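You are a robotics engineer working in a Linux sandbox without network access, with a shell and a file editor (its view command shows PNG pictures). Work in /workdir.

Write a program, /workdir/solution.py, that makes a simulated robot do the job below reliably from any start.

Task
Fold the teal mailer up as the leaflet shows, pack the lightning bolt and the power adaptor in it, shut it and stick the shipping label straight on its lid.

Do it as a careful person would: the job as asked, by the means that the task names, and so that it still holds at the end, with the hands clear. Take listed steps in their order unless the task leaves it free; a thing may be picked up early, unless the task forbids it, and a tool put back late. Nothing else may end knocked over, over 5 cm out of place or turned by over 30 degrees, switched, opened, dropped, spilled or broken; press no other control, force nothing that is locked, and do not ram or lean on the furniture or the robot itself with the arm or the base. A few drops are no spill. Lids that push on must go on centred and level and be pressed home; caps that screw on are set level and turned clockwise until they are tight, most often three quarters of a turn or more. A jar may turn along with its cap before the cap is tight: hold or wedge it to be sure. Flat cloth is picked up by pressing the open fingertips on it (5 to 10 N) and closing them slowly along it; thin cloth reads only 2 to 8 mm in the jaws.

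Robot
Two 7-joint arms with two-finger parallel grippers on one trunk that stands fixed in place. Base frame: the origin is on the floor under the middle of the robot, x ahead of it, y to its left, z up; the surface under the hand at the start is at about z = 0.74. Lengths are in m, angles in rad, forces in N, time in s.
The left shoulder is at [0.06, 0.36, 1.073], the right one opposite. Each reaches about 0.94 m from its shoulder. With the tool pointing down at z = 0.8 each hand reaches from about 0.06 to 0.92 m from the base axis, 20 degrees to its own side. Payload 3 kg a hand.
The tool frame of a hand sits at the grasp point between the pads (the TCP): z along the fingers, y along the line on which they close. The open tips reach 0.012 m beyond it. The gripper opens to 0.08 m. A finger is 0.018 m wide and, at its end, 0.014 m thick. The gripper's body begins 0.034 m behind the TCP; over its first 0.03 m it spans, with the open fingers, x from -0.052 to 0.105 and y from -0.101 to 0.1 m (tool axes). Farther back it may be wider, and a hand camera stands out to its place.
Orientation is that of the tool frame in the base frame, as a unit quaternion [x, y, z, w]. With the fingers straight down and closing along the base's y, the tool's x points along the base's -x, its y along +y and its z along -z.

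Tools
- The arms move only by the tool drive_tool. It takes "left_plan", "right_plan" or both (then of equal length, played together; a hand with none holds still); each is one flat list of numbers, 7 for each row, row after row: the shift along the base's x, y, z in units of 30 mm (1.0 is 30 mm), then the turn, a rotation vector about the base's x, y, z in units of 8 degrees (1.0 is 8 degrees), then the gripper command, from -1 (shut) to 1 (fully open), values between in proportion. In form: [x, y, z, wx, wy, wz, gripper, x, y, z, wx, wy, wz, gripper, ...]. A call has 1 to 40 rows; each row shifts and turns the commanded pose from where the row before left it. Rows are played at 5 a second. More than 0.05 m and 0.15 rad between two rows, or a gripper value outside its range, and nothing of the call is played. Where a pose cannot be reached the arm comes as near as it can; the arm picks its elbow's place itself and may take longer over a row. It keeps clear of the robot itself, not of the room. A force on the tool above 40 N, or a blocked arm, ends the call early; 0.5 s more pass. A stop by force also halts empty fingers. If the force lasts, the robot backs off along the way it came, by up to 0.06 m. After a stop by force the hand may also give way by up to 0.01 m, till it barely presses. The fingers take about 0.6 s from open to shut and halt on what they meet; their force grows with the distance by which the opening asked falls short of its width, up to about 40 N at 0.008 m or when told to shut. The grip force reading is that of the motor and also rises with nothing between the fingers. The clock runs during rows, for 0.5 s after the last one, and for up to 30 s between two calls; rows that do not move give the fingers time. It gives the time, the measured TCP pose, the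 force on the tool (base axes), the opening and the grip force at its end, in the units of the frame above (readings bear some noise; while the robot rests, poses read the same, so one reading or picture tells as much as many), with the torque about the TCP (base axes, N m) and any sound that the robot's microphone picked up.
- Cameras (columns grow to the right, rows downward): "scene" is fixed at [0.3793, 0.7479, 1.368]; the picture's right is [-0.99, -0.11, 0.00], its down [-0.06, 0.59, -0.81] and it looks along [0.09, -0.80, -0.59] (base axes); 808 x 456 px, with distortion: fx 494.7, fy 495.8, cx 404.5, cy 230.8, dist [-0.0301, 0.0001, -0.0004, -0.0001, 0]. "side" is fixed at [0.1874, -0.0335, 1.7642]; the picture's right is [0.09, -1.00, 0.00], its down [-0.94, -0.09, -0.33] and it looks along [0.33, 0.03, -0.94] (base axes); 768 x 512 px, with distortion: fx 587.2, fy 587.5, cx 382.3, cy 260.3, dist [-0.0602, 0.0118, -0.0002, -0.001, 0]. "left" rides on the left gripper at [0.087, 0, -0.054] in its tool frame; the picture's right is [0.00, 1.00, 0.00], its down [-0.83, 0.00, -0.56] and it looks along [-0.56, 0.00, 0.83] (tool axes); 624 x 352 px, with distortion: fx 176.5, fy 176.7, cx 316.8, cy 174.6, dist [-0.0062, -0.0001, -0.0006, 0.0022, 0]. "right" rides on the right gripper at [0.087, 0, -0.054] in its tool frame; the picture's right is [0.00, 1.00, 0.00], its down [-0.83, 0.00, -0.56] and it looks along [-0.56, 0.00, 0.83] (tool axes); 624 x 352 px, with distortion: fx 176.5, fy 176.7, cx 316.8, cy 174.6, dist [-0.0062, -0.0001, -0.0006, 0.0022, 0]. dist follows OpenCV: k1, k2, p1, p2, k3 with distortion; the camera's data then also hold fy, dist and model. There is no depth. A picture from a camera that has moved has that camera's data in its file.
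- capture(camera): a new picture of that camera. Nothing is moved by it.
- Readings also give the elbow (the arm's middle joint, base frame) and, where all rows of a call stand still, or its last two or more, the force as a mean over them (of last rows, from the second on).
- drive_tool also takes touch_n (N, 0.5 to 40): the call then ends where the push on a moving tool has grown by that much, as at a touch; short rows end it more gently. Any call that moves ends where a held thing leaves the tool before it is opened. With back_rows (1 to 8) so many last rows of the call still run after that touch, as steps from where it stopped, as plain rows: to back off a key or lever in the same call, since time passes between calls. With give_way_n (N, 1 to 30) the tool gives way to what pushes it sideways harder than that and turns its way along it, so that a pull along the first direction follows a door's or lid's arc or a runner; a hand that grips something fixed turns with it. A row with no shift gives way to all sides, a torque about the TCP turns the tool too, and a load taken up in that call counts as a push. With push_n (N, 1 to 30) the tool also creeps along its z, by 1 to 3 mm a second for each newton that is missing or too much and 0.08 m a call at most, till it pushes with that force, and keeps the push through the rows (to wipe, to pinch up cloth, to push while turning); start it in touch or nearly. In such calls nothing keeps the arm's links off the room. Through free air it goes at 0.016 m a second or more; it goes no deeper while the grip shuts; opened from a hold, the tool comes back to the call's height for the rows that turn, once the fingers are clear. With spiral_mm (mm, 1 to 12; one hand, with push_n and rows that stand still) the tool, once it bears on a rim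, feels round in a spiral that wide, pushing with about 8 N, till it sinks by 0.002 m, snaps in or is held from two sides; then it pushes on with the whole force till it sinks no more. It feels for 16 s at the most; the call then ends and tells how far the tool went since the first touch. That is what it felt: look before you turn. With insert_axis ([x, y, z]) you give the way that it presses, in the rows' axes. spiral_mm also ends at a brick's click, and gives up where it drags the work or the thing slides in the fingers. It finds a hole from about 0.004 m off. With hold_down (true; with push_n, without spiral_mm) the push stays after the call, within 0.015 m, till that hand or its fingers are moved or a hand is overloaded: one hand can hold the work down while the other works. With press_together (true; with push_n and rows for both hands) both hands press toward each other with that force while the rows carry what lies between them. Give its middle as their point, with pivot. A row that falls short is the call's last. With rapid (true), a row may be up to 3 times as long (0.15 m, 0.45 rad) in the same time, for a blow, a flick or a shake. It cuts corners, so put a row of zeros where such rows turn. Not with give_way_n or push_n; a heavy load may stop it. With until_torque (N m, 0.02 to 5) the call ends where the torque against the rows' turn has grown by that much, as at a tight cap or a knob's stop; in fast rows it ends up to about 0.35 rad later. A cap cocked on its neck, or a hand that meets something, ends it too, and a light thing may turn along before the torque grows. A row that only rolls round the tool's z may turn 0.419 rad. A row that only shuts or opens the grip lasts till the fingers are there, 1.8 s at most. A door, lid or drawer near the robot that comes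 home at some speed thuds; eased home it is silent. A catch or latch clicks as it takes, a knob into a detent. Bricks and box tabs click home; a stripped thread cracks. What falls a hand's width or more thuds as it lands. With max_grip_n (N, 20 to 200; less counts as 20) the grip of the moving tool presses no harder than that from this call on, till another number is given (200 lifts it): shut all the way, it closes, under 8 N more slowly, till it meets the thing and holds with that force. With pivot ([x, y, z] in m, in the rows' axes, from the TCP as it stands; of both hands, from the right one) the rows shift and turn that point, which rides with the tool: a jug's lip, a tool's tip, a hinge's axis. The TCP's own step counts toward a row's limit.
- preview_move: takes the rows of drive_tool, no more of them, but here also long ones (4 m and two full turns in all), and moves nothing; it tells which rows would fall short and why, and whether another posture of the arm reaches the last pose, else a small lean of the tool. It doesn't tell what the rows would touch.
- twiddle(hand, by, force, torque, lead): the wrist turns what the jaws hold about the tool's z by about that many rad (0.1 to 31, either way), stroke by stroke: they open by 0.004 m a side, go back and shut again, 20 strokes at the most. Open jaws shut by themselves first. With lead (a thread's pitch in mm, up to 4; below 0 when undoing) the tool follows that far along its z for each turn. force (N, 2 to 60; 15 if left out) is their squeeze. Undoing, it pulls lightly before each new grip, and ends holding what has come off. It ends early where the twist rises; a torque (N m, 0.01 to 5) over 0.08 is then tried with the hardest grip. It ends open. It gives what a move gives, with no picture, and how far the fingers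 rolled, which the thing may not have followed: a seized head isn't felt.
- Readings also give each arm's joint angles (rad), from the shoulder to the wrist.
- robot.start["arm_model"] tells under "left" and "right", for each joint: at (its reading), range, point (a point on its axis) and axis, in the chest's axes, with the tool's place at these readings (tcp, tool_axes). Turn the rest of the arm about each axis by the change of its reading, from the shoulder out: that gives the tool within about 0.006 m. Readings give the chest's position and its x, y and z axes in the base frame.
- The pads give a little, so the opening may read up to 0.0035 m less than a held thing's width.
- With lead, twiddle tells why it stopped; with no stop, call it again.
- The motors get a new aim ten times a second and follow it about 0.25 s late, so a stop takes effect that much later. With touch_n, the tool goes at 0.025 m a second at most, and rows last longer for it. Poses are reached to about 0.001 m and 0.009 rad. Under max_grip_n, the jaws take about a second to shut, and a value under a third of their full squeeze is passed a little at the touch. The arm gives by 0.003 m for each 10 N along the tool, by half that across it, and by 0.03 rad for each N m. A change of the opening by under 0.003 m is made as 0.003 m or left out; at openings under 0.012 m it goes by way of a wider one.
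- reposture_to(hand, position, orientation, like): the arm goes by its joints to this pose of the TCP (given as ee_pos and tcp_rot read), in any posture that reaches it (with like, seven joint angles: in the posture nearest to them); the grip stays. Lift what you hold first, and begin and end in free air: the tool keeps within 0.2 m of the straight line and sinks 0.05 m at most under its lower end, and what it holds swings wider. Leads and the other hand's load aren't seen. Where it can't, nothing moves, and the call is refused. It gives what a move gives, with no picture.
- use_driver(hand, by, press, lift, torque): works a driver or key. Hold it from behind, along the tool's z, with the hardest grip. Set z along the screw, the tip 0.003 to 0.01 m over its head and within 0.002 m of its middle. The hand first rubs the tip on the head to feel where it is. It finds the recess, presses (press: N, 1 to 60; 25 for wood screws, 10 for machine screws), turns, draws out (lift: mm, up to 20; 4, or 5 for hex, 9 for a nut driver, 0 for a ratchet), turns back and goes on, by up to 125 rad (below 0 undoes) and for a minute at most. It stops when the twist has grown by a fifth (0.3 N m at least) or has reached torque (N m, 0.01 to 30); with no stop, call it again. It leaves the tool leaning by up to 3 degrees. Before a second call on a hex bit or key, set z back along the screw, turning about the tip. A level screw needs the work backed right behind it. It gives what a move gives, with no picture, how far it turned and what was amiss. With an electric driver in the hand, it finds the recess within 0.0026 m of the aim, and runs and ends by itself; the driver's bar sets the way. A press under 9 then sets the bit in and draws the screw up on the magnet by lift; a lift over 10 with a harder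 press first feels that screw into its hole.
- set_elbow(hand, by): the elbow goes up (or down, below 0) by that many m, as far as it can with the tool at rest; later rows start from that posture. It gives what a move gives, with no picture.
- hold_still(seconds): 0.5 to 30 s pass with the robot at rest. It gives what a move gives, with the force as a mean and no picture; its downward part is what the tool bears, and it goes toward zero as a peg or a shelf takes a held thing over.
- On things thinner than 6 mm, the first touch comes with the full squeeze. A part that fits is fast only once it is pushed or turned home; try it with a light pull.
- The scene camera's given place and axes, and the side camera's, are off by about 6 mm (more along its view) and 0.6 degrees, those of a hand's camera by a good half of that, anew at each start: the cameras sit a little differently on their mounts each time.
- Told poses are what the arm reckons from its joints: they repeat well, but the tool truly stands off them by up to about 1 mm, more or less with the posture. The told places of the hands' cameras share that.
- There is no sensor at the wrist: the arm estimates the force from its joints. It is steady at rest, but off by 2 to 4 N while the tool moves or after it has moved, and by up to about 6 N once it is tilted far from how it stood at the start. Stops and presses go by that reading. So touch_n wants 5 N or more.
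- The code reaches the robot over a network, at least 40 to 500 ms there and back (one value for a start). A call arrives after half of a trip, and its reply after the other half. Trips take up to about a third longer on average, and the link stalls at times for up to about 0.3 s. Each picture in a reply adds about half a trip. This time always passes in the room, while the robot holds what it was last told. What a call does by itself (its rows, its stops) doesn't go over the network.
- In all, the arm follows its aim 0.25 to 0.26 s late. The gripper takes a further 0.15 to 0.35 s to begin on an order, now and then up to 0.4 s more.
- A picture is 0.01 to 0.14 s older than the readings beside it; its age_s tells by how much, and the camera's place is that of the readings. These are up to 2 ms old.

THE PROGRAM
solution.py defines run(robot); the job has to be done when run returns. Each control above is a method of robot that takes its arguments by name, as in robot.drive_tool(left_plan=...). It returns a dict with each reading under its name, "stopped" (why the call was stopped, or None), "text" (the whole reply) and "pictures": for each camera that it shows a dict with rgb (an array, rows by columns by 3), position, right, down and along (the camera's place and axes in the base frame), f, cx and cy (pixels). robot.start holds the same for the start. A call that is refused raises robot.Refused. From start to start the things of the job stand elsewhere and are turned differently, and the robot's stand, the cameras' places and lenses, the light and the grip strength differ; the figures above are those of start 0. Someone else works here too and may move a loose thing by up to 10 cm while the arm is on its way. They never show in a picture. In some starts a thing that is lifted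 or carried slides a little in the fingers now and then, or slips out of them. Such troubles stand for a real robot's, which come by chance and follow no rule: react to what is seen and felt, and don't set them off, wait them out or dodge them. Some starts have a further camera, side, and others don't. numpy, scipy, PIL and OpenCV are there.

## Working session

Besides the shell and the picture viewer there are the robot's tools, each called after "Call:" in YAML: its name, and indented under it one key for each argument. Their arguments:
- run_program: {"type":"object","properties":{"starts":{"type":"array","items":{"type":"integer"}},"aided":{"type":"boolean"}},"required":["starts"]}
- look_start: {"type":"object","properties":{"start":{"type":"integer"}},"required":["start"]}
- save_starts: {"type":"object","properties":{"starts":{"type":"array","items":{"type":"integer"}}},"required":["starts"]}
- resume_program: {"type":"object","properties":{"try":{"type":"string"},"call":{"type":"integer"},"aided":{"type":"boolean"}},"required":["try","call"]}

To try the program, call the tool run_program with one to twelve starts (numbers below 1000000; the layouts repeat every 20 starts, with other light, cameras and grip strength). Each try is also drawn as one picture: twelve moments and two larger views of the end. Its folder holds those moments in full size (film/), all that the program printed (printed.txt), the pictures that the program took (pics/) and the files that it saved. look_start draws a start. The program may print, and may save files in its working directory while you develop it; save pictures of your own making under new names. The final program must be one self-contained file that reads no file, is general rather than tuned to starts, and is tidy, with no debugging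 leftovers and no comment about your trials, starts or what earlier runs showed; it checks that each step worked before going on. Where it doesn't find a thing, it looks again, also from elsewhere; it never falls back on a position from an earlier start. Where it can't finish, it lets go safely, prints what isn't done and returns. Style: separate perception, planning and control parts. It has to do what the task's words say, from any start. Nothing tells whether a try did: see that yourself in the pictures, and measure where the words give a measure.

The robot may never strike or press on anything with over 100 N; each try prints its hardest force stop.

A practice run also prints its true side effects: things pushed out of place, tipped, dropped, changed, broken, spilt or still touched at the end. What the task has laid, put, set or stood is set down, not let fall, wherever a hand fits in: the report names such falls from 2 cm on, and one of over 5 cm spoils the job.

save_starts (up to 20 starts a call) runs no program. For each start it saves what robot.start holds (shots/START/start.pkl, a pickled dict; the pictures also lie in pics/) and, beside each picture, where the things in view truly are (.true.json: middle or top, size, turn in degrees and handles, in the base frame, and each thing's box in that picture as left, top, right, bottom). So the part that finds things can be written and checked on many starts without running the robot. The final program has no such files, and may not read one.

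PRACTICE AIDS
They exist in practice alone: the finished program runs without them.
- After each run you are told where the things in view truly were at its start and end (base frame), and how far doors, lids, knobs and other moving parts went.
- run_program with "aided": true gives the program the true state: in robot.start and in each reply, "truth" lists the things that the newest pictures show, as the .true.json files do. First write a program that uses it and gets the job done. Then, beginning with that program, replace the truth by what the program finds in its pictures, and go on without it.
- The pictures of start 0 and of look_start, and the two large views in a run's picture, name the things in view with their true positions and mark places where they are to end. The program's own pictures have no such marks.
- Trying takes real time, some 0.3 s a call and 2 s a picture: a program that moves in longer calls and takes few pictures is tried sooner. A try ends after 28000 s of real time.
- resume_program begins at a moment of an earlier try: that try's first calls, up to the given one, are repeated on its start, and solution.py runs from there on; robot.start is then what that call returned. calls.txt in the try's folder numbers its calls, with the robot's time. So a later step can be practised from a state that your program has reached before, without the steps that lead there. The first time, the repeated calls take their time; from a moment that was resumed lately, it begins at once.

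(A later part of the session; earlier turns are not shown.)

```bash
cd /workdir; cat src/s4.py src/s5.py src/x4.py src/x5.py; cat b.sh p.sh
```

```text
Item = namedtuple("Item", "name heading width height grip_z spot turn")
BOLT = Item("lightning bolt", -153.0, 38.0, 17.0, 6.0, (-20.0, 2.0), 45.0)
ADAPTOR = Item("power adaptor", 180.0, 38.0, 22.0, 10.0, (40.0, -5.0), 90.0)


def item_grasp(item, place, z, width):
    return place.pose((0, 0, z), item.heading, toward(item.heading, 6), width)


def pack(arms, box, item, place, d):
    hand = "left"
    if abs(wrap(place.yaw + item.heading - 140)) > 90:
        place = Place(place.origin, place.yaw + 180)
    arms.go(hand, item_grasp(item, place, 120, 70), item_grasp(item, place, 40, 70), 15.0, item_grasp(item, place, item.grip_z, 70))
    print(arms.grip(hand, 0))
    goal = Place(box.point((*item.spot, 0)), box.yaw + item.turn)
    forward = box.axes @ (0, -25, 0)
    arms.go(hand, 20.0, item_grasp(item, place, 40, 0), 45.0, item_grasp(item, place, 130, 0))
    arms.wait(1); d.rep('weigh', hand)
    arms.go(hand, shifted(item_grasp(item, goal, 130, 0), box.axes @ (-150, -70, 0)), shifted(item_grasp(item, goal, 130, 0), 2 * forward),
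            20.0, shifted(item_grasp(item, goal, 90, 0), forward), item_grasp(item, goal, 80, 0), 10.0, item_grasp(item, goal, 24.5, 0))
    d.rep('low', hand)
    arms.grip(hand, item.width + 7)
    arms.go(hand, item_grasp(item, goal, 80, item.width + 7), shifted(item_grasp(item, goal, 130, 70), 2 * forward),
            shifted(item_grasp(item, goal, 130, 70), box.axes @ (-150, -70, 0)))
    d.cap('side'); d.rep('packed', hand); d.where(item.name); print(d.T[item.name]['yaw'] - box.yaw)


STANDING = 89.0   # the back wall, once the sides hold it
CAUGHT = 125.0    # the lid's angle to the floor at which the side walls have caught its wings


def lid_angles(lid, **more):
    return {"back": STANDING, "lid": lid - STANDING, **{name.replace("_", " "): angle for name, angle in more.items()}}


def tuck_pinch(frame, tuck, width, out=0.0, lid=92.0):
    """The jaws on the tuck flap from the side."""
    point = on_panel(lid_angles(lid, tuck=tuck), "tuck", 66 + out, 229.1 + 45)
    rot = spin([lid - 90 + tuck, 0, 0]) @ attitude(180, (np.interp(tuck, (70, 110), (80, 87)), 0))
    return frame.pose(point, *heading_and_lean(rot), width, tip=(0, 0, 0))


def crease_tuck(arms, box, d):
    frame = box.mirrored(-1)
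    arms.go("left", shifted(tuck_pinch(frame, 0, 60, 130), 40 * UP), tuck_pinch(frame, 0, 60, 40), 15.0, tuck_pinch(frame, 0, 60))
    print(arms.grip("left", 0)); d.rep('pinched', 'left')
    for tucks in (range(5, 46, 5), range(50, 91, 5), range(95, 126, 5)):
        arms.go("left", *[tuck_pinch(frame, tuck, 0) for tuck in tucks]); d.cap('scene'); d.rep(tucks[-1], 'left')
    arms.wait(3)
    arms.go("left", *[tuck_pinch(frame, tuck, 0) for tuck in range(120, 69, -5)]); d.rep('back', 'left')
    arms.grip("left", 30)
    arms.go("left", 10.0, tuck_pinch(frame, 70, 30, 40), 45.0, shifted(tuck_pinch(frame, 20, 30, 150), 40 * UP))
    d.cap('scene'); d.rep('free', 'left')


def wing_grasp(frame, wing, heading, width, lid=90.0, back_off=0.0, reach=33.0):
    """The tip of the outer finger's pad on the outside of a lid wing."""
    point = on_panel(lid_angles(lid, right_wing=wing), "right wing", WING_X + reach, 187, -MID - back_off)
    return frame.pose(point, heading, toward(heading, 45), width, (-HALF_FINGER, -max(width, CARD) / 2, TIP))


def rim_press(frame, above, out=0.0):
    """One finger of the open jaws on the front wall's top edge, toward its -x end."""
    return frame.pose((-50 - out, -HALF_DEPTH - 1, TOP_Z + above), 180, width=80, tip=(0, (80 + FINGER) / 2, TIP))


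def steady(arms, frame, d):
    """The hand of the other side presses the box onto the table."""
    holder = HAND[-frame.side]
    arms.go(holder, shifted(rim_press(frame, 70, 170), frame.axes @ (0, -20, 0)), rim_press(frame, 40), 10.0, rim_press(frame, 4))
    arms.hold_down(holder, 22)


def let_go(arms, frame):
    holder = HAND[-frame.side]
    arms.let_up(holder, 15)
    arms.go(holder, rim_press(frame, 40), rim_press(frame, 70, 170))


def crease_wing(arms, frame, d):
    hand = HAND[frame.side]
    around = wing_grasp(frame, 0, 0, 60, back_off=28.5)
    arms.go(hand, shifted(around, frame.axes @ (110, 0, 60)), 20.0, around)
    print(arms.grip(hand, 0)); d.rep('pinched', 'left', 'right')
    arms.go(hand, *[wing_grasp(frame, angle, -angle, 0) for angle in range(5, 61, 5)])
    arms.wait(3); d.cap('scene'); d.rep('turned', 'left', 'right')
    keys = (60, -58, 10), (64, -52, 20), (70, -44, 32), (78, -36, 42), (86, -28, 46), (98, -20, 46)
    arms.go(hand, *[wing_grasp(frame, *key) for key in keys], turn=4, loose=True)
    arms.wait(3); d.rep('in', 'left', 'right')
    away = wing_grasp(frame, 45, 0, 70)
    arms.go(hand, 10.0, wing_grasp(frame, 80, -10, 50), away, 45.0, shifted(away, frame.axes @ (130, 0, 60)), loose=True)
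    d.cap('side'); d.rep('away', 'left', 'right')


def wing_cage(frame, x, front, gap=0.0, lid=93.0):
    """From the side: one finger `gap` behind the lid, the other with its tip at `x`, and `front` before the lid."""
    width = front + MID + gap
    rot = spin([lid - 93, 0, 0]) @ attitude(180, (80, 0))
    point = on_panel(lid_angles(lid), "lid", x, 194, front)
    return frame.pose(point, *heading_and_lean(rot), width, (0, -width / 2, TIP))


def leave_cage(frame, lid):
    return [2.0, wing_cage(frame, 60, 31, 0, lid), wing_cage(frame, 76, 31, 4, lid), 6.0, wing_cage(frame, 110, 31, 10, lid),
            45.0, shifted(wing_cage(frame, 200, 31, 10, lid), 60 * UP)]


def overfold_wings(arms, box, d):
    frames = {hand: box.mirrored(side) for side, hand in HAND.items()}

    def both(path, **options):
        arms.go_both({hand: path(frame) for hand, frame in frames.items()}, **options)

    both(lambda f: [shifted(wing_cage(f, 200, 28, 10), 40 * UP), wing_cage(f, 130, 28, 10), 6.0, wing_cage(f, 76, 28, 10)])
    both(lambda f: [wing_cage(f, *key) for key in ((64, 26), (58, 16), (57, 11), (57, 11))], step=2, loose=True)
    arms.wait(3); d.cap('side'); d.rep('flat', 'left', 'right')
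    both(lambda f: leave_cage(f, 93), loose=True)
    d.cap('side'); d.rep('free', 'left', 'right')


def corner_grasp(frame, lid, tuck, on_lid, on_tuck=40.0, off=0.0, x=0.0):
    """From above, the jaws across the crease between lid and tuck flap, with the ends of their pads on these."""
    angles = lid_angles(lid, tuck=tuck)
    back = on_panel(angles, "lid", x, 229.1 - on_lid, -MID - off)
    front = on_panel(angles, "tuck", x, 229.1 + on_tuck, -MID - off)
    chord = front - back
    return frame.pose((back + front) / 2, 0, (0, np.degrees(np.arctan2(chord[2], -chord[1]))), np.linalg.norm(chord))


def shut_lid(arms, box, d):
    keys = np.array([(92, 67, 12, 45), (105, 69, 24, 44), (118, 72, 42, 42), (128, 80, 56, 40), (132, 90, 63, 40),
                     (135, 100, 68, 40), (140, 113, 72, 40), (148, 114, 72, 39), (157, 114, 72, 37)])

    def across(stage, off=0.0):
        return corner_grasp(box, *(np.interp(stage, range(len(keys)), column) for column in keys.T), off)

    def on_lid(lid, lean, width):
        point = on_panel(lid_angles(lid), "lid", 0, 119.4 + 38, -MID)
        return box.pose(point, 0, (0, lean), width, (0, -width / 2, TIP))

    ready = across(0, 10)
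    arms.go("right", shifted(ready, box.axes @ (190, 20, 70)), shifted(ready, box.axes @ (0, 20, 50)), 15.0, ready, across(0))
    arms.go("right", *map(across, np.arange(0.25, 8.1, 0.25)), loose=True); d.cap('scene'); d.rep('tucked', 'right')
    for key in ((163, -6, 68), (169, -2, 68), (175, 3, 80), (182, 6, 80)):
        arms.go("right", on_lid(*key), step=2, turn=2, loose=True); d.rep(key, 'right')
    arms.go("right", shifted(on_lid(182, 6, 80), 12 * UP), box.pose((0, -35, TOP_Z + 14), 0), 3.0, box.pose((0, -35, TOP_Z + 4), 0))
    arms.press("right", 10, 10); d.rep('pressed', "right")
    arms.let_up("right", 30)
    arms.go("right", shifted(arms.told["right"], 100 * UP)); d.cap('side'); d.rep('away', 'right')

LABEL = (60.0, 90.0)
PITCH = 40.0


def label_pinch(frame, y, z, width, pitch=PITCH):
    """From the front, sloping down by `pitch`, with the fingertips at y and z."""
    return frame.pose((0, y, z), 0, (0, pitch - 90), width)


def lrep(d, name, *cams):
    d.cap(*cams); d.rep(name, 'right'); t = d.T.get('shipping label')
    if t: print('    label', d.box.local(np.array(t['centre']) * 1000), t['yaw'], t['tilt'], np.array(t['foot_top_z']) * 1000 - d.box.origin[2])


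def take_label(arms, feeder, d):
    there = label_pinch(feeder, -26, 10, 54)
    arms.fly("right", label_pinch(feeder, -70, 130, 54), [0.0, 0.7, 0.9, 2.6, -1.85, 0.9, 0.65]); d.rep('flown', 'right')
    arms.go("right", shifted(there, -50 * there.rot[:, 2]), 12.0, there)
    print(arms.grip("right", 0)); lrep(d, 'pinched', 'right')
    arms.go("right", *[label_pinch(feeder, y, z, 0) for y, z in ((-20, 28), (-8, 53), (0, 78), (0, 110))], step=5.0, loose=True)
    lrep(d, 'peeled', 'right')


def lay_label(arms, spot, d):
    arms.go("right", label_pinch(spot, -8, 110, 0), 10.0, label_pinch(spot, -8, 62, 0), loose=True); lrep(d, 'above', 'left')
    for y, z in ((-8, 54), (-12, 48), (-19, 36), (-24, 24), (-26, 17)):
        arms.go("right", label_pinch(spot, y, z, 0), step=2, loose=True); lrep(d, z, 'left')
    for y, z, w in ((-24, 21, 10), (-34, 21, 10), (-44, 21, 10), (-64, 25, 10)):
        arms.go("right", label_pinch(spot, y, z, w), step=2, loose=True); lrep(d, (y, z), 'left')

def main(a,d):
    B=d.place()
    a.go('left',shifted(a.told['left'],(0,60,60)),park('left'))
    shut_lid(a,B,d)
    a.go('right',B.pose((0,-40,190),0)); d.cap('right')
    a.fly('right',park('right')); d.cap('right','side')
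    t=d.T['shipping label']; print(t); print(d.T['label feeder'])
    F=Place(np.array(t['centre'])*1000,t['yaw']); d.box=F; d.J=True
    a.go('right',F.pose((0,-60,60),-90,width=80)); d.cap('right'); d.rep('a','right')
    a.go('right',F.pose((30,-90,-20),0,width=80)); d.cap('right'); d.rep('b','right')
    a.go('right',F.pose((0,-90,60),0,width=80),park('right'))

def main(a,d):
    B=d.place()
    t=d.T['shipping label']
    F=Place(np.array(t['centre'])*1000,t['yaw']); d.box=F; d.J=True
    take_label(a,F,d)
    S=Place(B.point((23,1,TOP_Z+MID)),B.yaw); d.box=S
    a.go('left',S.pose((-260,0,120),180,(-50,0),80),S.pose((-150,0,40),180,(-50,0),80))
    lay_label(a,S,d)
#!/bin/bash
# usage: b.sh part...   (concatenates src/part.py into solution.py)
cd /workdir; : > solution.py; for p in "$@"; do cat src/$p.py >> solution.py; done; python3 -m py_compile solution.py && echo built
#!/bin/bash
cd /workdir; cat ${1:-$(ls -d runs/* | tail -1)}/printed.txt | sed 's/ \(lfe\|liw\|low\|lwt\|riw\|row\|rwt\|rfe\|lbe\|rbe\)=[0-9]*//g' | cut -c1-${2:-220}
```

```bash
cd /workdir; ls runs | tr '\n' ' '; echo; ls tools; cat tools/ik.py tools/cam.py tools/chk.py tools/stops.py tools/mont.py tools/crop.py
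```

```text
002_start10 003_start3 004_start16 005_start16 006_start16 007_start6 008_start6 009_start16 010_start16 011_start16 012_start16 013_start16 014_start16 015_start16 016_start16 017_start16 018_start16 019_start6 020_start6 021_start3 021_start6 022_start16 023_start16 024_start16 025_start16 026_start16 027_start16 028_start16 029_start16 030_start16 031_start16 032_start16 033_start16 034_start16 035_start16 036_start16 037_start16 038_start16 039_start16 040_start16 041_start16 042_start16 043_start16 044_start16 045_start16 046_start16 047_start16 048_start16 049_start16 050_start16 051_start16 052_start16 053_start16 054_start16 055_start16 056_start16 057_start16 058_start16 059_start16 060_start16 061_start16 062_start16 063_start16 064_start16 065_start16 
cam.py
chk.py
crop.py
geom.py
ik.py
mont.py
pics.py
stops.py
summ.py
import pickle,numpy as np
from scipy.spatial.transform import Rotation as R_
from scipy.optimize import least_squares
_s=pickle.load(open('/workdir/shots/16/start.pkl','rb')); AM=_s['arm_model']; CH=np.array(_s['chest position'])
def fk(h,q):
    m=AM[h]; Rm=np.eye(3); t=np.zeros(3); pts=[]; axs=[]
    for i in range(7):
        p=np.array(m['point'][i]); ax=np.array(m['axis'][i]); ax=ax/np.linalg.norm(ax)
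        pts.append(Rm@p+t+CH); axs.append(Rm@ax)
        r=R_.from_rotvec(ax*(q[i]-m['at'][i])).as_matrix()
        t=Rm@(p-r@p)+t; Rm=Rm@r
    return (Rm@np.array(m['tcp'])+t+CH)*1000, Rm@np.array(m['tool_axes']).T, np.array(pts)*1000, np.array(axs)
def ik(h,pose,q0,w=0.02,n=80):
    lo,hi=np.array(AM[h]['range']).T; q=np.array(q0,float)
    for it in range(n):
        p,r,pts,axs=fk(h,q); e=np.r_[(pose.pos-p)/300,R_.from_matrix(pose.rot@r.T).as_rotvec()]
        if np.abs(e).max()<2e-4: break
        J=np.vstack([np.cross(axs,(p-pts)/300).T,axs.T])
        free=np.ones(7,bool)
        for _ in range(3):
            Jf=J*free; dq=Jf.T@np.linalg.solve(Jf@Jf.T+w*w*np.eye(6),e)
            bad=((q<=lo)&(dq<0))|((q>=hi)&(dq>0))
            if not bad.any(): break
            free&=~bad
        q=np.clip(q+dq/max(1,np.abs(dq).max()/0.3),lo,hi)
    return q,np.abs(e).max()
def sols(h,pose,N=60,seed=0):
    lo,hi=np.array(AM[h]['range']).T; rng=np.random.default_rng(seed); out=[]
    for _ in range(N):
        q0=rng.uniform([-1,-1,-1.5,1.5,-2.5,0,-3],[2,1.5,1.5,2.8,2.5,2,2]); q,e=ik(h,pose,q0)
        if e<1e-3: out.append(q)
    return np.array(out)
def show(h,pose):
    S=sols(h,pose); rows=[]
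    for q in S:
        el=fk(h,q)[2][3]; rows.append((np.degrees(np.arctan2(el[1]*(-1 if h=='right' else 1)-360,el[2]-1073)),q,el))
    last=None
    for a,q,el in sorted(rows,key=lambda r:r[0]):
        key=(int(a//15),q[5]>0,abs(q[4])>1.57)
        if key!=last: print(f'{a:5.0f}',np.round(q,2),el.round())
        last=key
import json,cv2,numpy as np
def load(path):
    d=json.load(open(path[:-4]+'.json')); d['rgb']=cv2.imread(path)[:,:,::-1].copy()
    for k in('position','right','down','along','dist'):
        if k in d: d[k]=np.array(d[k],float)
    return d
def project(c,P):
    d=np.asarray(P,float)-c['position']; z=d@c['along']; x=d@c['right']/z; y=d@c['down']/z
    k1,k2,p1,p2,k3=c.get('dist',np.zeros(5)); r=x*x+y*y; g=1+k1*r+k2*r*r+k3*r**3
    u=x*g+2*p1*x*y+p2*(r+2*x*x); v=y*g+p1*(r+2*y*y)+2*p2*x*y
    return np.stack([c['f']*u+c['cx'],c.get('fy',c['f'])*v+c['cy']],-1),z
def ortho(c,origin,ex,ey,xr,yr,res):
    xs=np.arange(xr[0],xr[1],res); ys=np.arange(yr[1],yr[0],-res)
    X,Y=np.meshgrid(xs,ys); P=np.array(origin)+X[...,None]*np.array(ex)+Y[...,None]*np.array(ey)
    uv,z=project(c,P); uv[z<=0]=-1e4
    return cv2.remap(c['rgb'],uv[...,0].astype(np.float32),uv[...,1].astype(np.float32),cv2.INTER_CUBIC)
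import sys,numpy as np,cv2
from scipy.spatial import cKDTree
exec(open('/workdir/src/geo.py').read()); exec(open('/workdir/src/card.py').read())
def boxpts(lo,hi,s=5):
    g=[np.linspace(a,b,max(2,int(np.ceil((b-a)/s))+1)) for a,b in zip(lo,hi)]
    P=np.stack(np.meshgrid(*g,indexing='ij'),-1).reshape(-1,3)
    return P[((P==lo)|(P==hi)).any(1)]
def handparts(w):
    f=np.vstack([boxpts((-8.7,w/2,-5),(8.7,w/2+14,12.2),3),boxpts((-10.5,w/2+1,-34),(10.5,w/2+24,-8),4)]); 
    t=np.radians(np.arange(0,360,10)); cyl=np.array([[45*np.cos(a),45*np.sin(a),z] for a in t for z in np.arange(-105,-290,-8)])
    return {'finger':np.vstack([f,f*[1,-1,1]]),'body':np.vstack([boxpts((-20,-101,-50),(20,101,-34)),boxpts((-32,-101,-100),(32,101,-55))]),
      'block':boxpts((-52,-18,-80),(-30,18,-44)),'cam':np.vstack([boxpts((75,-18,-84),(110,18,-47)),boxpts((30,-8,-84),(75,8,-68))]),
      'link':np.vstack([cyl,boxpts((-25,-90,-155),(25,90,-115),8)])}
def cloud(p): return {k:v@p.rot.T+p.pos for k,v in handparts(p.width).items()}
def panel_dist(P,name,placed):
    rot,sh=placed[name]; Q=(P-sh)@rot; poly=np.array(PANELS[name].outline,float)
    a=poly; b=np.roll(poly,-1,0); e=b-a; q=Q[:,None,:2]-a
    t=np.clip((q*e).sum(-1)/(e*e).sum(-1),0,1); d=np.linalg.norm(q-t[...,None]*e,axis=-1).min(1)
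    y=Q[:,1:2]; x=Q[:,0:1]
    with np.errstate(all='ignore'): ins=(((a[:,1]>y)!=(b[:,1]>y))&(x<a[:,0]+(y-a[:,1])*e[:,0]/e[:,1])).sum(1)%2==1
    d[ins]=0
    return np.hypot(d,Q[:,2]-MID)-MID
def check(label,poses,angles,lim=12,shift=(0,0,0)):
    placed={k:(r,s+np.array(shift)) for k,(r,s) in fold(angles).items()}; C=[cloud(p) for p in poses]; out=[]
    for i,c in enumerate(C):
        for k,P in c.items():
            if P[:,2].min()<lim and k!='finger': out.append(f'{i}{k}/table {P[:,2].min():.0f}')
            for n in PANELS:
                d=panel_dist(P,n,placed).min()
                if d<(lim if k!='finger' else 4): out.append(f'{i}{k}/{n} {d:.0f}')
    if len(C)==2:
        best=min((cKDTree(P).query(Q)[0].min(),k,l) for k,P in C[0].items() for l,Q in C[1].items())
        out.append(f'HH {best[1]}-{best[2]} {best[0]:.0f}')
    print(label,'; '.join(out))
def draw(views,path='/workdir/view/m.png',cols=3,az=-60,el=25,sc=1.0):
    ims=[]
    for poses,angles in views:
        row=[]
        for A,E in ((az,el),):
            r=np.array([-sin(A),cos(A),0]); f=-np.array([cos(A)*cos(E),sin(A)*cos(E),sin(E)]); u=np.cross(r,f)
            im=np.full((420,520,3),255,np.uint8); pr=lambda P:np.stack([260+sc*P@r,330-sc*P@u],-1).astype(np.int32)
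            for n,(rot,sh) in fold(angles).items():
                P=np.array([[x,y,MID] for x,y in PANELS[n].outline])@rot.T+sh; cv2.polylines(im,[pr(P)],True,(130,130,0),2)
            for p,col in zip(poses,((0,0,220),(220,0,0))):
                for P in cloud(p).values():
                    for q in pr(P): 
                        if 0<=q[0]<520 and 0<=q[1]<420: im[q[1],q[0]]=col
            ims.append(im)
    while len(ims)%cols: ims.append(ims[0]*0)
    cv2.imwrite(path,np.vstack([np.hstack(ims[i:i+cols]) for i in range(0,len(ims),cols)]))
O=Place([0,0,0],0); M=O.mirrored(-1)
_HP={}
def clear(p,angles,names=None,skip=(),others=(),detail=False):
    """smallest clearance of the hand (fingers only against panels not in skip)"""
    w=round(p.width)
    if w not in _HP:
        hp=handparts(w); _HP[w]={k:v[::3] if k!='finger' else v[::5] for k,v in hp.items()}
    placed=fold(angles); best=(99,'')
    for k,v in _HP[w].items():
        P=v@p.rot.T+p.pos
        if k!='finger': best=min(best,(P[:,2].min()-3,k+'/table'))
        for n in names or PANELS:
            if k=='finger' and n in skip: continue
            best=min(best,(panel_dist(P,n,placed).min(),k+'/'+n))
        for T in others: best=min(best,(T.query(P)[0].min()-25,k+'/hand'))
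    return best if detail else best[0]
def tree(p): return cKDTree(np.vstack(list(cloud(p).values())))
import sys,pickle,glob,numpy as np
np.set_printoptions(precision=1,suppress=True,linewidth=200)
d=sys.argv[1] if len(sys.argv)>1 and sys.argv[1]!='-' else sorted(glob.glob('/workdir/runs/*'))[-1]
L=pickle.load(open(glob.glob(d+'/**/log.pkl',recursive=True)[0],'rb'))
ctx=int(sys.argv[2]) if len(sys.argv)>2 else 1
idx=[i for i,(n,k,r) in enumerate(L) if r.get('stopped') and 'left the tool' not in r['stopped']]
if len(sys.argv)>3: idx=[i for i,(n,k,r) in enumerate(L) if float(sys.argv[3])<=r['clock']<=float(sys.argv[4])]
for i in sorted({j for i in idx for j in range(max(0,i-ctx),min(len(L),i+ctx+1))}):
    n,k,r=L[i]; o={a:(len(b)//7 if 'plan' in a else b) for a,b in k.items() if a not in('position','orientation','like')}
    print(i,round(r['clock'],1),n,o,*[f"{h[0]}{np.array(r[h+'_ee_pos'])*1000} F{np.array(r[h+'_contact_force'])} w{r[h+'_grip_width']*1000:.1f}" for h in('left','right')],(r.get('stopped') or '')[:100])
import sys,cv2,numpy as np
def mont(files,out,cols=3,w=640):
    ims=[]
    for f in files:
        im=cv2.imread(f) if isinstance(f,str) else f
        if im is None: continue
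        im=cv2.resize(im,(w,int(im.shape[0]*w/im.shape[1])),interpolation=cv2.INTER_AREA if im.shape[1]>w else cv2.INTER_CUBIC)
        if isinstance(f,str): cv2.putText(im,f[-28:],(4,14),0,0.45,(0,255,255),1)
        ims.append(im)
    h=max(i.shape[0] for i in ims)
    ims=[np.pad(i,((0,h-i.shape[0]),(0,0),(0,0))) for i in ims]
    while len(ims)%cols: ims.append(np.zeros_like(ims[0]))
    cv2.imwrite(out,np.vstack([np.hstack(ims[i:i+cols]) for i in range(0,len(ims),cols)]))
if __name__=='__main__':
    mont(sys.argv[4:],sys.argv[1],int(sys.argv[2]),int(sys.argv[3]))
import sys,cv2,numpy as np
# crop.py cols scale x0 y0 x1 y1 files
cols,sc=int(sys.argv[1]),float(sys.argv[2]); x0,y0,x1,y1=map(int,sys.argv[3:7]); ims=[]
for f in sys.argv[7:]:
    im=cv2.resize(cv2.imread(f)[y0:y1,x0:x1],None,fx=sc,fy=sc,interpolation=cv2.INTER_CUBIC); cv2.putText(im,f.split('/')[-1],(4,14),0,0.5,(0,255,255),1); ims.append(im)
while len(ims)%cols: ims.append(ims[0]*0)
cv2.imwrite('/workdir/view/m.png',np.vstack([np.hstack(ims[i:i+cols]) for i in range(0,len(ims),cols)]))
```

```bash
cd /workdir; for r in 033 034 035 036 037 038; do d=$(ls -d runs/${r}_* 2>/dev/null); echo "== $d"; sed -n '/^def main/,$p' $d/solution.py | head -40; done
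```

```text
== runs/033_start16
def main(a,d):
    box=Place([410,0,740],-90); d.box=box; arms=a
    def rear(y, z, lean, x=30):
        return box.pose((x, y, z), 90, (0, lean))
    P=lambda t: wall_push(box, 30, 1, t, np.interp(t, (90, 130), (30, 15)))
    def free(n):
        arms.go('right',P(120),P(100),rear(80,50,30),rear(170,50,30),step=20); d.cap('right'); d.rep(n,'right'); arms.go('right',rear(80,50,30),P(90),P(100),P(110),P(120),step=15)
    arms.go("right", rear(80, 50, 30), *[P(t) for t in range(90, 126, 5)], step=12)
    for t in range(128,152,3):
        st=arms.move({'right':[P(t)]},step=2); d.cap('right'); d.rep(f'{t} {bool(st)}','right')
        if st or a.force('right')[2]>22: break
    free('rest1')
    arms.go('right',*[P(u) for u in range(125,t-2,3)],step=3); a.reply=a.robot.hold_still(seconds=20); d.cap('right'); d.rep('held','right')
    free('rest2')
== runs/034_start16
def main(a,d):
    box=Place([407,0,740],-90.5); d.box=box; arms=a
    def rear(y, z, lean, x=30):
        return box.pose((x, y, z), 90, (0, lean))
    arms.go('right',rear(175,120,0),rear(160,270,0),box.pose((120,0,270),0),box.pose((60, -110, 270), -90), box.pose((28, -110, 120), -90), box.pose((28, -110, 46), -90))
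    d.J=True; d.rep('at','right'); d.J=False
    P=lambda t: wall_push(box, 28, -1, t, 0)
    for hold in (0,3,10):
        arms.go("right", *[P(t) for t in range(90, 141, 5)], 2.0, P(145), P(148), step=15); d.take(a.reply); d.rep('over','right')
        if hold: a.reply=a.robot.hold_still(seconds=hold); d.rep('over','right')
        arms.go("right", *[P(t) for t in range(140, 89, -10)], box.pose((28, -110, 46), -90)); d.cap('right'); d.rep('free','right')
    a.reply=a.robot.hold_still(seconds=20); d.cap('right','side'); d.rep('later','right')
== runs/035_start16
def main(a,d):
    box=Place([413,0,740],-89.3); d.box=box; arms=a
    F=box.mirrored(-1)
    a.go('right',shifted(a.told['right'],70*UP))
    a.USUAL_JOINTS=[0.0,0.7,0.9,2.6,-1.3,0.9,0.0]
    a.fly('right',shifted(wall_hold(F,30,130),80*UP)); 
    a.go('right',wall_hold(F,30,110),wall_hold(F,30)); print(a.grip('right',0)); d.J=True; d.rep('pinch','right'); d.J=False
    a.let_up('left'); a.go('left',shifted(a.told['left'],100*UP))
    fold_ears(a,F,d)
== runs/036_start16
def main(a,d):
    box=Place([413,0,740],-89.3); d.box=box; arms=a
    F=box.mirrored(-1); a.told['right']=wall_hold(F,0)
    fold_ears(a,F,d)
    right_back_wall(a,F,d)
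    roll_side(a,F,d)
== runs/037_start16
def main(a,d):
    box=Place([413,0,740],-89.3); d.box=box; arms=a
    F=box.mirrored(-1); a.told['right']=wall_hold(F,0)
    fold_ears(a,F,d)
    a.go('left',F.pose((300,5,140),0,(35,0)))
    for roll,lift in ((8,0),(17,0),(0,0),(0,20),(0,40),(8,40),(16,40),(0,0)):
        a.go('right',shifted(wall_hold(F,0,roll=roll),lift*UP),step=8,turn=3); d.cap('left'); d.rep((roll,lift),'right'); d.where('left inner wall')
== runs/038_start16
def main(a,d):
    box=Place([413,0,740],-89.3); d.box=box; arms=a
    F=box.mirrored(-1); a.told['right']=wall_hold(F,0)
    roll_side(a,F,d)
```

View /workdir/start0/pics/000_side.png

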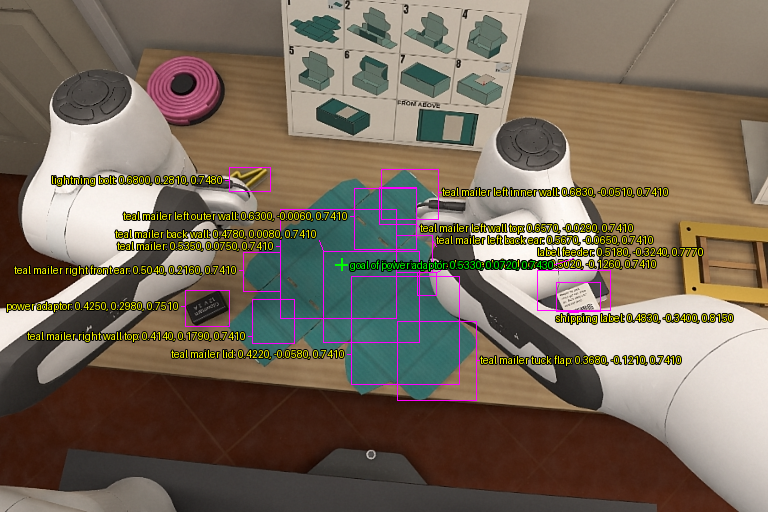

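View /workdir/start0/pics/000_scene.png

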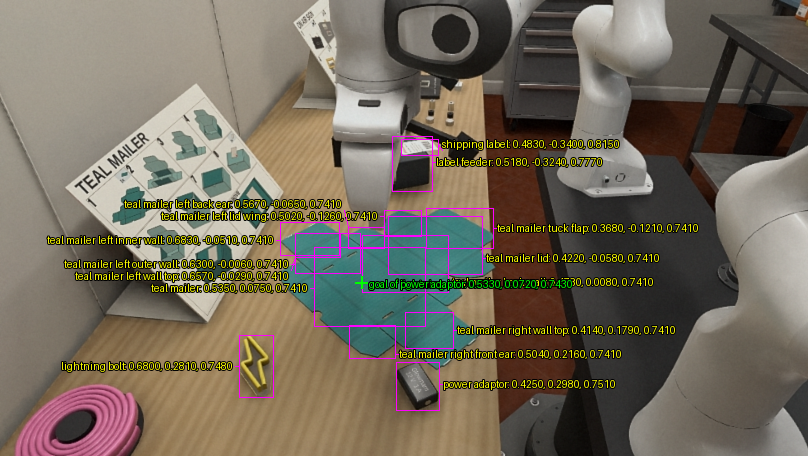

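```bash
cd /workdir; for r in 039 044 045 046 047 048 049 050 059 060 063 065; do d=$(ls -d runs/${r}_* 2>/dev/null); echo "== $d"; sed -n '/^def main/,$p' $d/solution.py | head -24; done; cat runs/049_start16/printed.txt | cut -c1-200 | head -30;  cat runs/046_start16/printed.txt | cut -c1-250 | head -40
```

```text
== runs/039_start16
def main(a,d):
    box=Place([413,0,740],-89.3); d.box=box; arms=a
    F=box.mirrored(-1); a.told['right']=wall_hold(F,0); h='left'
    P=lambda z,w: F.pose((90,8,z),-90,width=w)
    def rep(n): d.rep(n,h); d.cap(h); d.rep(n,h)
    a.move({h:[P(28,0)]*3}); rep('shut')
    for z in (26,24,22):
        a.move({h:[P(z,0)]},step=1); rep(z)
    a.move({h:[P(22,30)]*3}); rep('open')
    a.move({h:[P(100,30)]}); rep('up')
== runs/044_start16
def main(a,d):
    box=Place([413,0,740],-89.3); d.box=box; arms=a
    F=box.mirrored(-1); a.told['right']=wall_hold(F,0); h='left'
    P=lambda z,w,x=89.5: F.pose((x,8,z),-90,width=w)
    def rep(n): d.rep(n,h); print('   ',a.reply['stopped'], [k for k in a.reply if not k.startswith(('left','right'))])
    a.told[h]=opened(a.told[h],16)
    a.move({h:[P(23,15)]},step=1); rep('down')
    a.move({h:[a.told[h]]*8},push_n=6); rep('press')
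    a.grip(h,0); rep('shut')
    a.move({h:[opened(a.told[h],0)]*8},push_n=22); rep('shut')
    a.move({h:[opened(a.told[h],22)]*12},push_n=24); rep('open')
    a.move({h:[opened(a.told[h],22)]*8},push_n=28); rep('more')
    a.move({h:[P(100,30)]}); d.cap(h); rep('up')
== runs/045_start16
def main(a,d):
    box=Place([413,0,740],-89.3); d.box=box; arms=a
    F=box.mirrored(-1); a.told['right']=wall_hold(F,0); h='left'
    P=lambda z,w,x=89.5: F.pose((x,8,z),-90,width=w)
    def rep(n): d.cap(h) if 0 else 0; d.rep(n,h); print('   ',a.reply['stopped'], [round(d.ang(n),1) for n in ('left outer wall','left wall top','left inner wall')])
    a.told[h]=opened(a.told[h],16)
    a.move({h:[P(23,15)]},step=1); rep('down')
    for f in (11,14,17):
        a.move({h:[a.told[h]]*6},push_n=f); rep('press')
        a.move({h:[opened(a.told[h],0)]*8},push_n=f,max_grip_n=40); rep('shut')
        a.move({h:[opened(a.told[h],0)]*6},push_n=20); rep('shut')
        a.move({h:[opened(a.told[h],18)]*10},push_n=22); rep('open')
        if 'click' in a.reply['text']: break
    a.move({h:[opened(a.told[h],22)]*8},push_n=28); rep('more')
    a.move({h:[P(100,30)]}); d.cap(h); rep('up')
== runs/046_start16
def main(a,d):
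    box=Place([413,0,740],-89.3); d.box=box; arms=a
    F=box.mirrored(-1); a.told['right']=wall_hold(F,0); d.J=True
    roll_side(a,F,141,d)
    leave_front_wall(a,F)
    a.fly('right',box.pose((230,-60,200),0,width=80))
    a.go('left',F.pose((120,-20,200),-90,width=36))
    box=d.place(); print(box.origin,box.yaw); d.rep('free','left','right')
    take_front_wall(a,box,d)
    fold_ears(a,box,d)
    roll_side(a,box,95,d)
    leave_front_wall(a,box)
    a.go('right',box.pose((250,-60,220),-90)); d.cap('side','scene'); d.rep('end')
== runs/047_start16
def main(a,d):
    box=Place([413,0,740],-89.3); d.box=box; arms=a
    F=box.mirrored(-1); a.told['right']=wall_hold(F,0); h='left'
    P=lambda z,w,x=89.5: F.pose((x,8,z),-90,width=w)
    def rep(n): d.rep(n,h); print('   ',a.reply['stopped'], round(a.reply['left_grip_force'],1),[round(d.ang(n),1) for n in ('left outer wall','left wall top','left inner wall')])
    a.told[h]=opened(a.told[h],16)
    a.move({h:[P(24,15)]},step=1); rep('down')
    for w in (7.5,6.5,8):
        a.press(h,22,20,w); rep(w)
        if a.clicks: break
        a.press(h,22,8,15); rep('open')
        if a.clicks: break
        a.move({h:[P(24,15)]},step=1); rep('up')
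    a.press(h,27,8,22); rep('more')
    a.move({h:[P(100,30)]}); d.cap(h); rep('up')
== runs/048_start16
def main(a,d):
    box=Place([413,0,740],-89.3); d.box=box; arms=a
    F=box.mirrored(-1); a.told['right']=wall_hold(F,0); h='left'
    P=lambda z,w,x=89.5: F.pose((x,8,z),-90,width=w)
    def rep(n):
        o,t,i=[d.ang(n) for n in ('left outer wall','left wall top','left inner wall')] if not d.take(a.reply) else 0
        print(n, F.local(a.measured(h).pos), round(a.measured(h).width,1), a.force(h)@F.axes,(a.reply['stopped'] or '')[:60], round(a.reply['left_grip_force'],1),o,t,i,'tab x',round(93.2+63.1*cos(o)+6.7*cos(o+t)+64*cos(o+t+i),2),'z',round(1.5+63.1*sin(o)+6.7*sin(o+t)+64*sin(o+t+i),2),a.clicks)
    a.told[h]=opened(a.told[h],16)
    a.move({h:[P(24,15)]},step=1); rep('down')
    for w in (9,8.4,9.6,9):
        a.press(h,22,20,w); rep(w)
        if a.clicks: break
        a.move({h:[shifted(a.told[h],11*UP,15)]},step=3); a.settle(h); rep('up')
        a.move({h:[P(24,15)]},step=1); rep('down')
    a.press(h,27,8,22); rep('more')
    a.move({h:[P(100,30)]}); d.cap(h); rep('up')
== runs/049_start16
def main(a,d):
    box=Place([415,0,740],-91); d.box=box; arms=a
    a.told['left']=wall_hold(box,0); d.J=True
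    fold_ears(a,box,True,d)
    roll_side(a,box,95,d)
    leave_front_wall(a,box)
    a.go('right',box.pose((250,-60,220),-90)); d.cap('side','scene'); d.rep('end')
== runs/050_start16
def main(a,d):
    box=Place([415,0,740],-91); d.box=box; arms=a
    a.told['left']=wall_hold(box,0)
    roll_side(a,box,95,d)
    leave_front_wall(a,box)
    a.go('right',box.pose((250,-60,220),-90))
    a.fly('right',park('right')); a.fly('left',park('left'))
    box=d.place(); d.rep('end'); d.cap('scene')
    B,A=item(d,BOLT.name),item(d,ADAPTOR.name)
    pack(a,box,BOLT,B,d)
    box=d.place()
    pack(a,box,ADAPTOR,A,d)
    box=d.place()
    fold_wings(a,box,d)
== runs/059_start16
def main(a,d):
    B=d.place(); L=B.mirrored(-1); d.rep('start','left','right')
    a.go('left',park('left'))
    steady(a,L,d)
    crease_tuck(a,B,d)
    crease_wing(a,L,d)
    let_go(a,L); B=d.place(); d.rep('swap','left','right')
    steady(a,B,d)
    crease_wing(a,B,d)
    let_go(a,B)
    overfold_wings(a,d.place(),d)
== runs/060_start16
def main(a,d):
    B=d.place(); L=B.mirrored(-1); d.rep('start','left','right')
    a.go('left',park('left'))
    steady(a,L,d)
    crease_tuck(a,B,d)
    crease_wing(a,L,d)
    let_go(a,L); B=d.place(); d.rep('swap','left','right')
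    steady(a,B,d)
    crease_wing(a,B,d)
    let_go(a,B)
    overfold_wings(a,d.place(),d)
== runs/063_start16
def main(a,d):
    B=d.place()
    a.go('left',shifted(a.told['left'],(0,60,60)),park('left'))
    shut_lid(a,B,d)
    a.go('right',B.pose((0,-40,190),0)); d.cap('right')
    a.fly('right',park('right')); d.cap('right','side')
    t=d.T['shipping label']; print(t); print(d.T['label feeder'])
    F=Place(np.array(t['centre'])*1000,t['yaw']); d.box=F; d.J=True
    a.go('right',F.pose((0,-60,60),-90,width=80)); d.cap('right'); d.rep('a','right')
    a.go('right',F.pose((30,-90,-20),0,width=80)); d.cap('right'); d.rep('b','right')
    a.go('right',F.pose((0,-90,60),0,width=80),park('right'))
== runs/065_start16
def main(a,d):
    B=d.place()
    t=d.T['shipping label']
    F=Place(np.array(t['centre'])*1000,t['yaw']); d.box=F; d.J=True
    take_label(a,F,d)
    S=Place(B.point((23,1,TOP_Z+MID)),B.yaw); d.box=S
    a.go('left',S.pose((-260,0,120),180,(-50,0),80),S.pose((-150,0,40),180,(-50,0),80))
    lay_label(a,S,d)
391 dwell: r[ 66.  -74.   50.4] w80.0 F[1.8 0.5 0.1] J[ 0.6  0.3  0.2  2.7 -0.2  0.2 -0.6] box[ 0. -1.  4.] -91/2 bw=88 fw=88 lbe=90 lfe=90 liw=92 low=90 lwt=88 rfe=143
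404 dwell: r[112.1  16.8  44.2] w79.8 F[ 2.2 -1.8 -0.5] J[ 1.4  0.6 -0.6  2.2  2.8 -0.1 -1.6] box[-1.  1.  2.] -90/0 fw=86 lfe=90 liw=92 low=90 lwt=87 rbe=148 rfe=82
410 free: r[221.2 -19.5 142.1] w0.0 F[-1.4 -0.8 -1.3] J[ 2.3  0.6 -1.8  2.8  0.9  0.7 -0.2] box[ 1. -1.  3.] -91/2 bw=89 fw=87 lbe=90 lfe=90 liw=92 low=90 lwt=87 l=4
417 under: r[204.9   4.7  53.4] w0.0 F[ 3.7 -1.5  1.9] J[ 2.5 -0.4 -2.2  2.7  1.3  0.3 -2.6] box[-8.  1. 35.] -91/20 bw=89 fw=87 lbe=90 lfe=90 liw=92 low=90 lwt=87 row=-2
426 A2: r[117.2   7.  104.3] w0.0 F[ 5.8 -1.6  6.8] J[ 2.5 -0.4 -1.9  2.7  1.   0.1 -0.5] box[-2. -1.  2.] -90/0 fw=86 lbe=90 lfe=90 liw=92 low=90 lwt=87 rbe=89 riw=3 rlw=4 row=84 rwt=4
435 rolled: r[84.   8.  45.4] w18.7 F[-7.1 -6.7 27.6] J[ 2.8 -0.6 -2.4  2.5 -1.   0.4  1.4] box[-2.  5.  1.] -89/0 fw=85 lfe=90 liw=92 low=90 lwt=87 rbe=89 rfe=89 riw=67 rlw=125 row=89 rwt=95
440 8.4: r[84.6  8.1 45.8] w17.7 F[-8.8 -4.9 21. ] J[ 2.8 -0.6 -2.4  2.5 -1.   0.4  1.4] box[-2.  5.  1.] -89/0 fw=85 lfe=90 liw=92 low=90 lwt=87 rbe=89 rfe=89 riw=71 rlw=125 row=89 rwt=92
443 open: r[84.7  8.1 45.9] w18.2 F[-7.8 -6.7 22.3] J[ 2.8 -0.6 -2.3  2.5 -1.   0.4  1.4] box[-2.  5.  1.] -89/0 fw=85 lfe=90 liw=92 low=90 lwt=87 rbe=89 rfe=89 riw=72 rlw=126 row=89 rwt=92
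453 8.0: r[87.7  7.8 45.5] w12.7 F[-0.2 -8.8 21.9] J[ 2.6 -0.7 -2.1  2.4 -1.2  0.6  1.5] box[-0.  5.  2.] -90/0 fw=84 lfe=89 liw=92 low=90 lwt=87 rbe=90 rfe=90 riw=102 rlw=127 row=90 rwt=71
455 open: r[87.8  9.5 33.5] w15.9 F[-1.7 -6.7 22.3] J[ 2.7 -0.7 -2.2  2.4 -1.2  0.6  1.5] box[-0.  3.  2.] -90/0 fw=84 lbe=90 lfe=89 liw=92 low=90 lwt=87 rbe=89 rfe=89 riw=100 row=89 rwt=73
463 8.8: r[89.6  8.5 34.3] w9.1 F[ 3.8 -8.  23.7] J[ 2.6 -0.8 -2.1  2.4 -1.3  0.7  1.5] box[-1.  3.  1.] -90/0 fw=85 lbe=90 lfe=89 liw=93 low=90 lwt=87 rbe=90 rfe=90 riw=109 row=90 rwt=71
466 open: r[89.8  9.  31.5] w15.1 F[ 2.  -7.  22.3] J[ 2.6 -0.8 -2.2  2.4 -1.3  0.7  1.5] box[-1.  3.  1.] -90/0 <heard: click, click> fw=85 lbe=90 lfe=90 liw=93 low=90 lwt=87 rbe=90 rfe=90 riw=90 row
469 home: r[89.8  9.1 31.5] w22.1 F[ 0.8 -4.6 26. ] J[ 2.6 -0.8 -2.2  2.4 -1.3  0.7  1.5] box[-1.  3.  2.] -90/0 fw=85 lbe=90 lfe=90 liw=93 low=90 lwt=87 rbe=90 rfe=90 riw=89 row=90 rwt=91
473 done: r[ 90.    7.9 123.5] w29.9 F[-1.2 -2.9 -0.6] J[ 2.3 -0.6 -1.8  2.5 -1.   0.8  1.3] box[0. 0. 3.] -91/2 fw=87 lbe=90 lfe=90 liw=93 low=90 lwt=86 rbe=90 riw=89 rlw=118 row=90 rwt=90
480 end: box[-6.  6.  1.] -87/0 fw=89 lbe=90 lfe=90 liw=93 low=90 lwt=86 l=-2 rlw=82 rwt=90
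286 under: l[-204.     5.4   53.2] w0.0 F[0.2 1.  1.2] J[ 2.5 -0.4 -2.2  2.7  1.3  0.2 -2.6] box[ 7. -1. 43.] -89/16 bw=81 fw=85 lbe=83 lfe=83 row=2 rwt=9
295 A2: l[-115.6    6.1  103.7] w0.0 F[0.1 2.4 2.1] J[ 2.5 -0.4 -1.9  2.7  1.   0.1 -0.5] box[0. 0. 2.] -89/0 fw=85 lbe=88 lfe=89 liw=4 low=85 lwt=5 l=3
304 rolled: l[-87.8   8.4  40.7] w15.3 F[ 3.2 -0.6  4.8] J[ 2.9 -0.6 -2.4  2.5 -1.   0.5  1.3] box[0. 0. 2.] -89/0 bw=81 fw=85 lbe=90 lfe=90 liw=103 low=90 lwt=68
306 press: l[-88.5   8.2  39.4] w15.1 F[ 1.2 -0.7  0.4] J[ 2.9 -0.6 -2.4  2.5 -1.   0.5  1.3] box[-1.  0.  2.] -89/0 bw=81 fw=85 lbe=89 lfe=89 liw=105 low=89 lwt=67
309 shut: l[-89.4   9.   38.2] w8.8 F[-3.8 -1.8 12.9] J[ 2.9 -0.6 -2.4  2.5 -1.   0.5  1.3] box[ 1. -0.  2.] -90/0 bw=82 fw=85 lbe=90 lfe=90 liw=113 low=90 lwt=67
314 open: l[-87.7   8.3  33.3] w16.1 F[-2.3 -4.2 24. ] J[ 2.9 -0.6 -2.4  2.4 -1.   0.5  1.4] box[0. 0. 2.] -89/0 bw=82 fw=85 lbe=90 lfe=89 liw=99 low=90 lwt=74
317 press: l[-87.8   8.4  33.3] w16.1 F[-0.2 -0.7 15.1] J[ 2.8 -0.6 -2.4  2.4 -1.1  0.5  1.4] box[0. 0. 2.] -89/0 bw=82 fw=85 lbe=89 lfe=89 liw=98 low=89 lwt=74
318 shut: l[-89.3   8.7  33.9] w8.8 F[-4.6  0.8  5.4] J[ 2.8 -0.6 -2.4  2.4 -1.   0.5  1.4] box[ 1. -0.  2.] -89/0 bw=82 fw=85 lbe=90 lfe=90 liw=112 low=90 lwt=68
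324 open: l[-88.4   9.1  33.7] w15.9 F[-4.5 -2.8 22.6] J[ 2.8 -0.6 -2.4  2.4 -1.1  0.5  1.4] box[ 1. -0.  2.] -90/0 bw=82 fw=85 lbe=90 lfe=91 liw=107 low=90 lwt=69
327 press: l[-88.5   9.2  33.9] w15.9 F[-2.9  0.2  8.4] J[ 2.8 -0.6 -2.4  2.4 -1.1  0.5  1.4] box[ 1. -0.  2.] -90/0 bw=82 fw=85 lbe=90 lfe=91 liw=108 low=90 lwt=69
330 shut: l[-89.1   9.   34. ] w8.8 F[-4.7 -0.6  7.5] J[ 2.8 -0.6 -2.4  2.4 -1.1  0.5  1.4] box[ 1. -0.  2.] -90/0 bw=82 fw=85 lbe=90 lfe=90 liw=110 low=90 lwt=70
335 open: l[-88.3   9.3  33.5] w15.9 F[-3.9 -0.3 21. ] J[ 2.8 -0.6 -2.4  2.4 -1.1  0.5  1.4] box[ 1. -0.  2.] -90/0 bw=82 fw=85 lbe=91 lfe=91 liw=110 low=90 lwt=69
338 press: l[-88.4   9.3  33.6] w15.9 F[-2.9  0.5 17.8] J[ 2.8 -0.6 -2.4  2.4 -1.1  0.5  1.4] box[ 1. -0.  2.] -90/0 bw=82 fw=85 lbe=91 lfe=91 liw=110 low=90 lwt=69
339 shut: l[-89.2   9.2  33.7] w8.8 F[-0.2 -1.  -0.6] J[ 2.8 -0.6 -2.4  2.4 -1.1  0.5  1.4] box[ 1. -0.  2.] -90/0 bw=83 fw=85 lbe=90 lfe=90 liw=110 low=90 lwt=71
345 open: l[-88.2   9.7  33.6] w15.9 F[-1.3 -2.6 22.1] J[ 2.8 -0.6 -2.4  2.4 -1.1  0.5  1.4] box[ 1. -0.  2.] -90/0 bw=83 fw=85 lbe=90 lfe=90 liw=109 low=90 lwt=69
348 press: l[-88.6   9.6  33.7] w15.9 F[-0.8 -3.4 11.6] J[ 2.8 -0.6 -2.3  2.4 -1.1  0.5  1.4] box[ 1. -0.  2.] -90/0 bw=83 fw=85 lbe=90 lfe=90 liw=109 low=90 lwt=69
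349 shut: l[-89.1   9.3  33.6] w9.1 F[-1.  -0.5  2.7] J[ 2.8 -0.6 -2.3  2.4 -1.1  0.5  1.4] box[ 1. -0.  2.] -90/0 bw=83 fw=85 lbe=90 lfe=90 liw=108 low=90 lwt=72
355 open: l[-87.2   9.8  31.7] w16.1 F[-2.6 -3.1 23.3] J[ 2.8 -0.6 -2.4  2.4 -1.1  0.5  1.4] box[ 1. -0.  2.] -90/0 <heard: click, click> bw=84 fw=85 lbe=90 lfe=90 liw=94 low=90 lwt=87
358 home: l[-87.1   9.8  31.5] w22.1 F[-0.6 -3.  28.1] J[ 2.8 -0.6 -2.4  2.4 -1.1  0.5  1.4] box[ 1. -0.  2.] -90/0 bw=85 fw=85 lbe=90 lfe=90 liw=91 low=90 lwt=89
359 done: l[-91.9   8.1 112.3] w29.9 F[ 0.6  0.6 -0.2] J[ 2.4 -0.5 -1.9  2.5 -0.9  0.7  1.3] box[ 1. -0.  2.] -89/0 fw=86 lbe=90 lfe=90 liw=92 low=90 lwt=88 l=2
[415.   0. 740.] -91.0
373 free: l[-121.2  -25.8  202.7] w36.9 F[-0.3  0.5  0.2] J[ 1.8 -0.6 -1.3  2.6 -0.8  0.9  1.2] r[231.7 -55.5 211.9] w29.6 F[-1.  -0.3  1.4] J[ 0.4 -0.5 -0.   2.9 -0.   0.7 -1.2] box[0. 0. 1.] -91/0 fw=88 lbe=90 lfe=90 liw=92 low=90 lwt=88 l=3
2.9
382 holding: l[-62.3 -60.8  52.6] w2.9 F[0.2 0.7 2.7] J[ 0.2  0.4  0.2  2.7 -0.8 -0.4 -0.4] box[0. 0. 4.] -91/2 bw=88 fw=88 lbe=90 lfe=90 liw=92 low=90 lwt=88 l=4
392 dwell: r[ 66.3 -75.9  50.5] w80.0 F[-1.3  1.6  0. ] J[ 0.6  0.3  0.2  2.7 -0.2  0.2 -0.6] box[ 1. -1.  4.] -91/2 bw=88 fw=88 lbe=90 lfe=90 liw=92 low=90 lwt=88 rfe=145
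399 30: r[173.   67.5  46.3] w79.8 F[2.8 0.3 0.3] J[ 0.4  0.4  0.   2.4  2.6  0.4 -2.8] box[0. 0. 4.] -91/3 fw=88 lbe=90 lfe=90 liw=92 low=90 lwt=88 rbe=33
402 70: r[162.5  19.9  40.5] w79.8 F[ 1.7 -0.2  1.9] J[ 1.3  0.5 -0.7  2.5  2.8  0.3 -2. ] box[ 0. -1.  4.] -91/3 fw=88 lbe=90 lfe=90 liw=92 low=90 lwt=88 rbe=69 rfe=84
404 100: r[138.9  12.9  39.3] w79.8 F[ 2.  -0.2 -0.3] J[ 1.3  0.5 -0.5  2.3  2.7  0.  -1.6] box[-0.  1.  4.] -91/3 fw=88 lfe=90 liw=92 low=90 lwt=88 rbe=102 rfe=84
TROUBLE a move was stopped: stopped in row 5 (right hand): the arm was blocked; the commanded pose is now the measured one
left_joint angles: [0.283, 0.429, 0.176, 2.744, -0.764, -0.422, -0.356] | right_joint angles: [0.724, 0.541, 0.024, 2.15, 2.512, -0.316, -1.574] | right joints allow a turn about the tool's z of: [4.014, -2.793] | the right forearm leant on something
407 trouble: l[-68.4 -58.9  54.4] w4.7 F[-4.8 -0.5  2.2] J[ 0.3  0.4  0.2  2.7 -0.8 -0.4 -0.4] r[121.7  27.8  46.3] w79.8 F[-1.1 -2.   0.9] J[ 0.7  0.5  0.   2.1  2.5 -0.3 -1.6] box[-18.  12.   4.] -80/1 fw=86 lfe=90 liw=92 low=90 lwt=88 rbe=93 rfe=7
```

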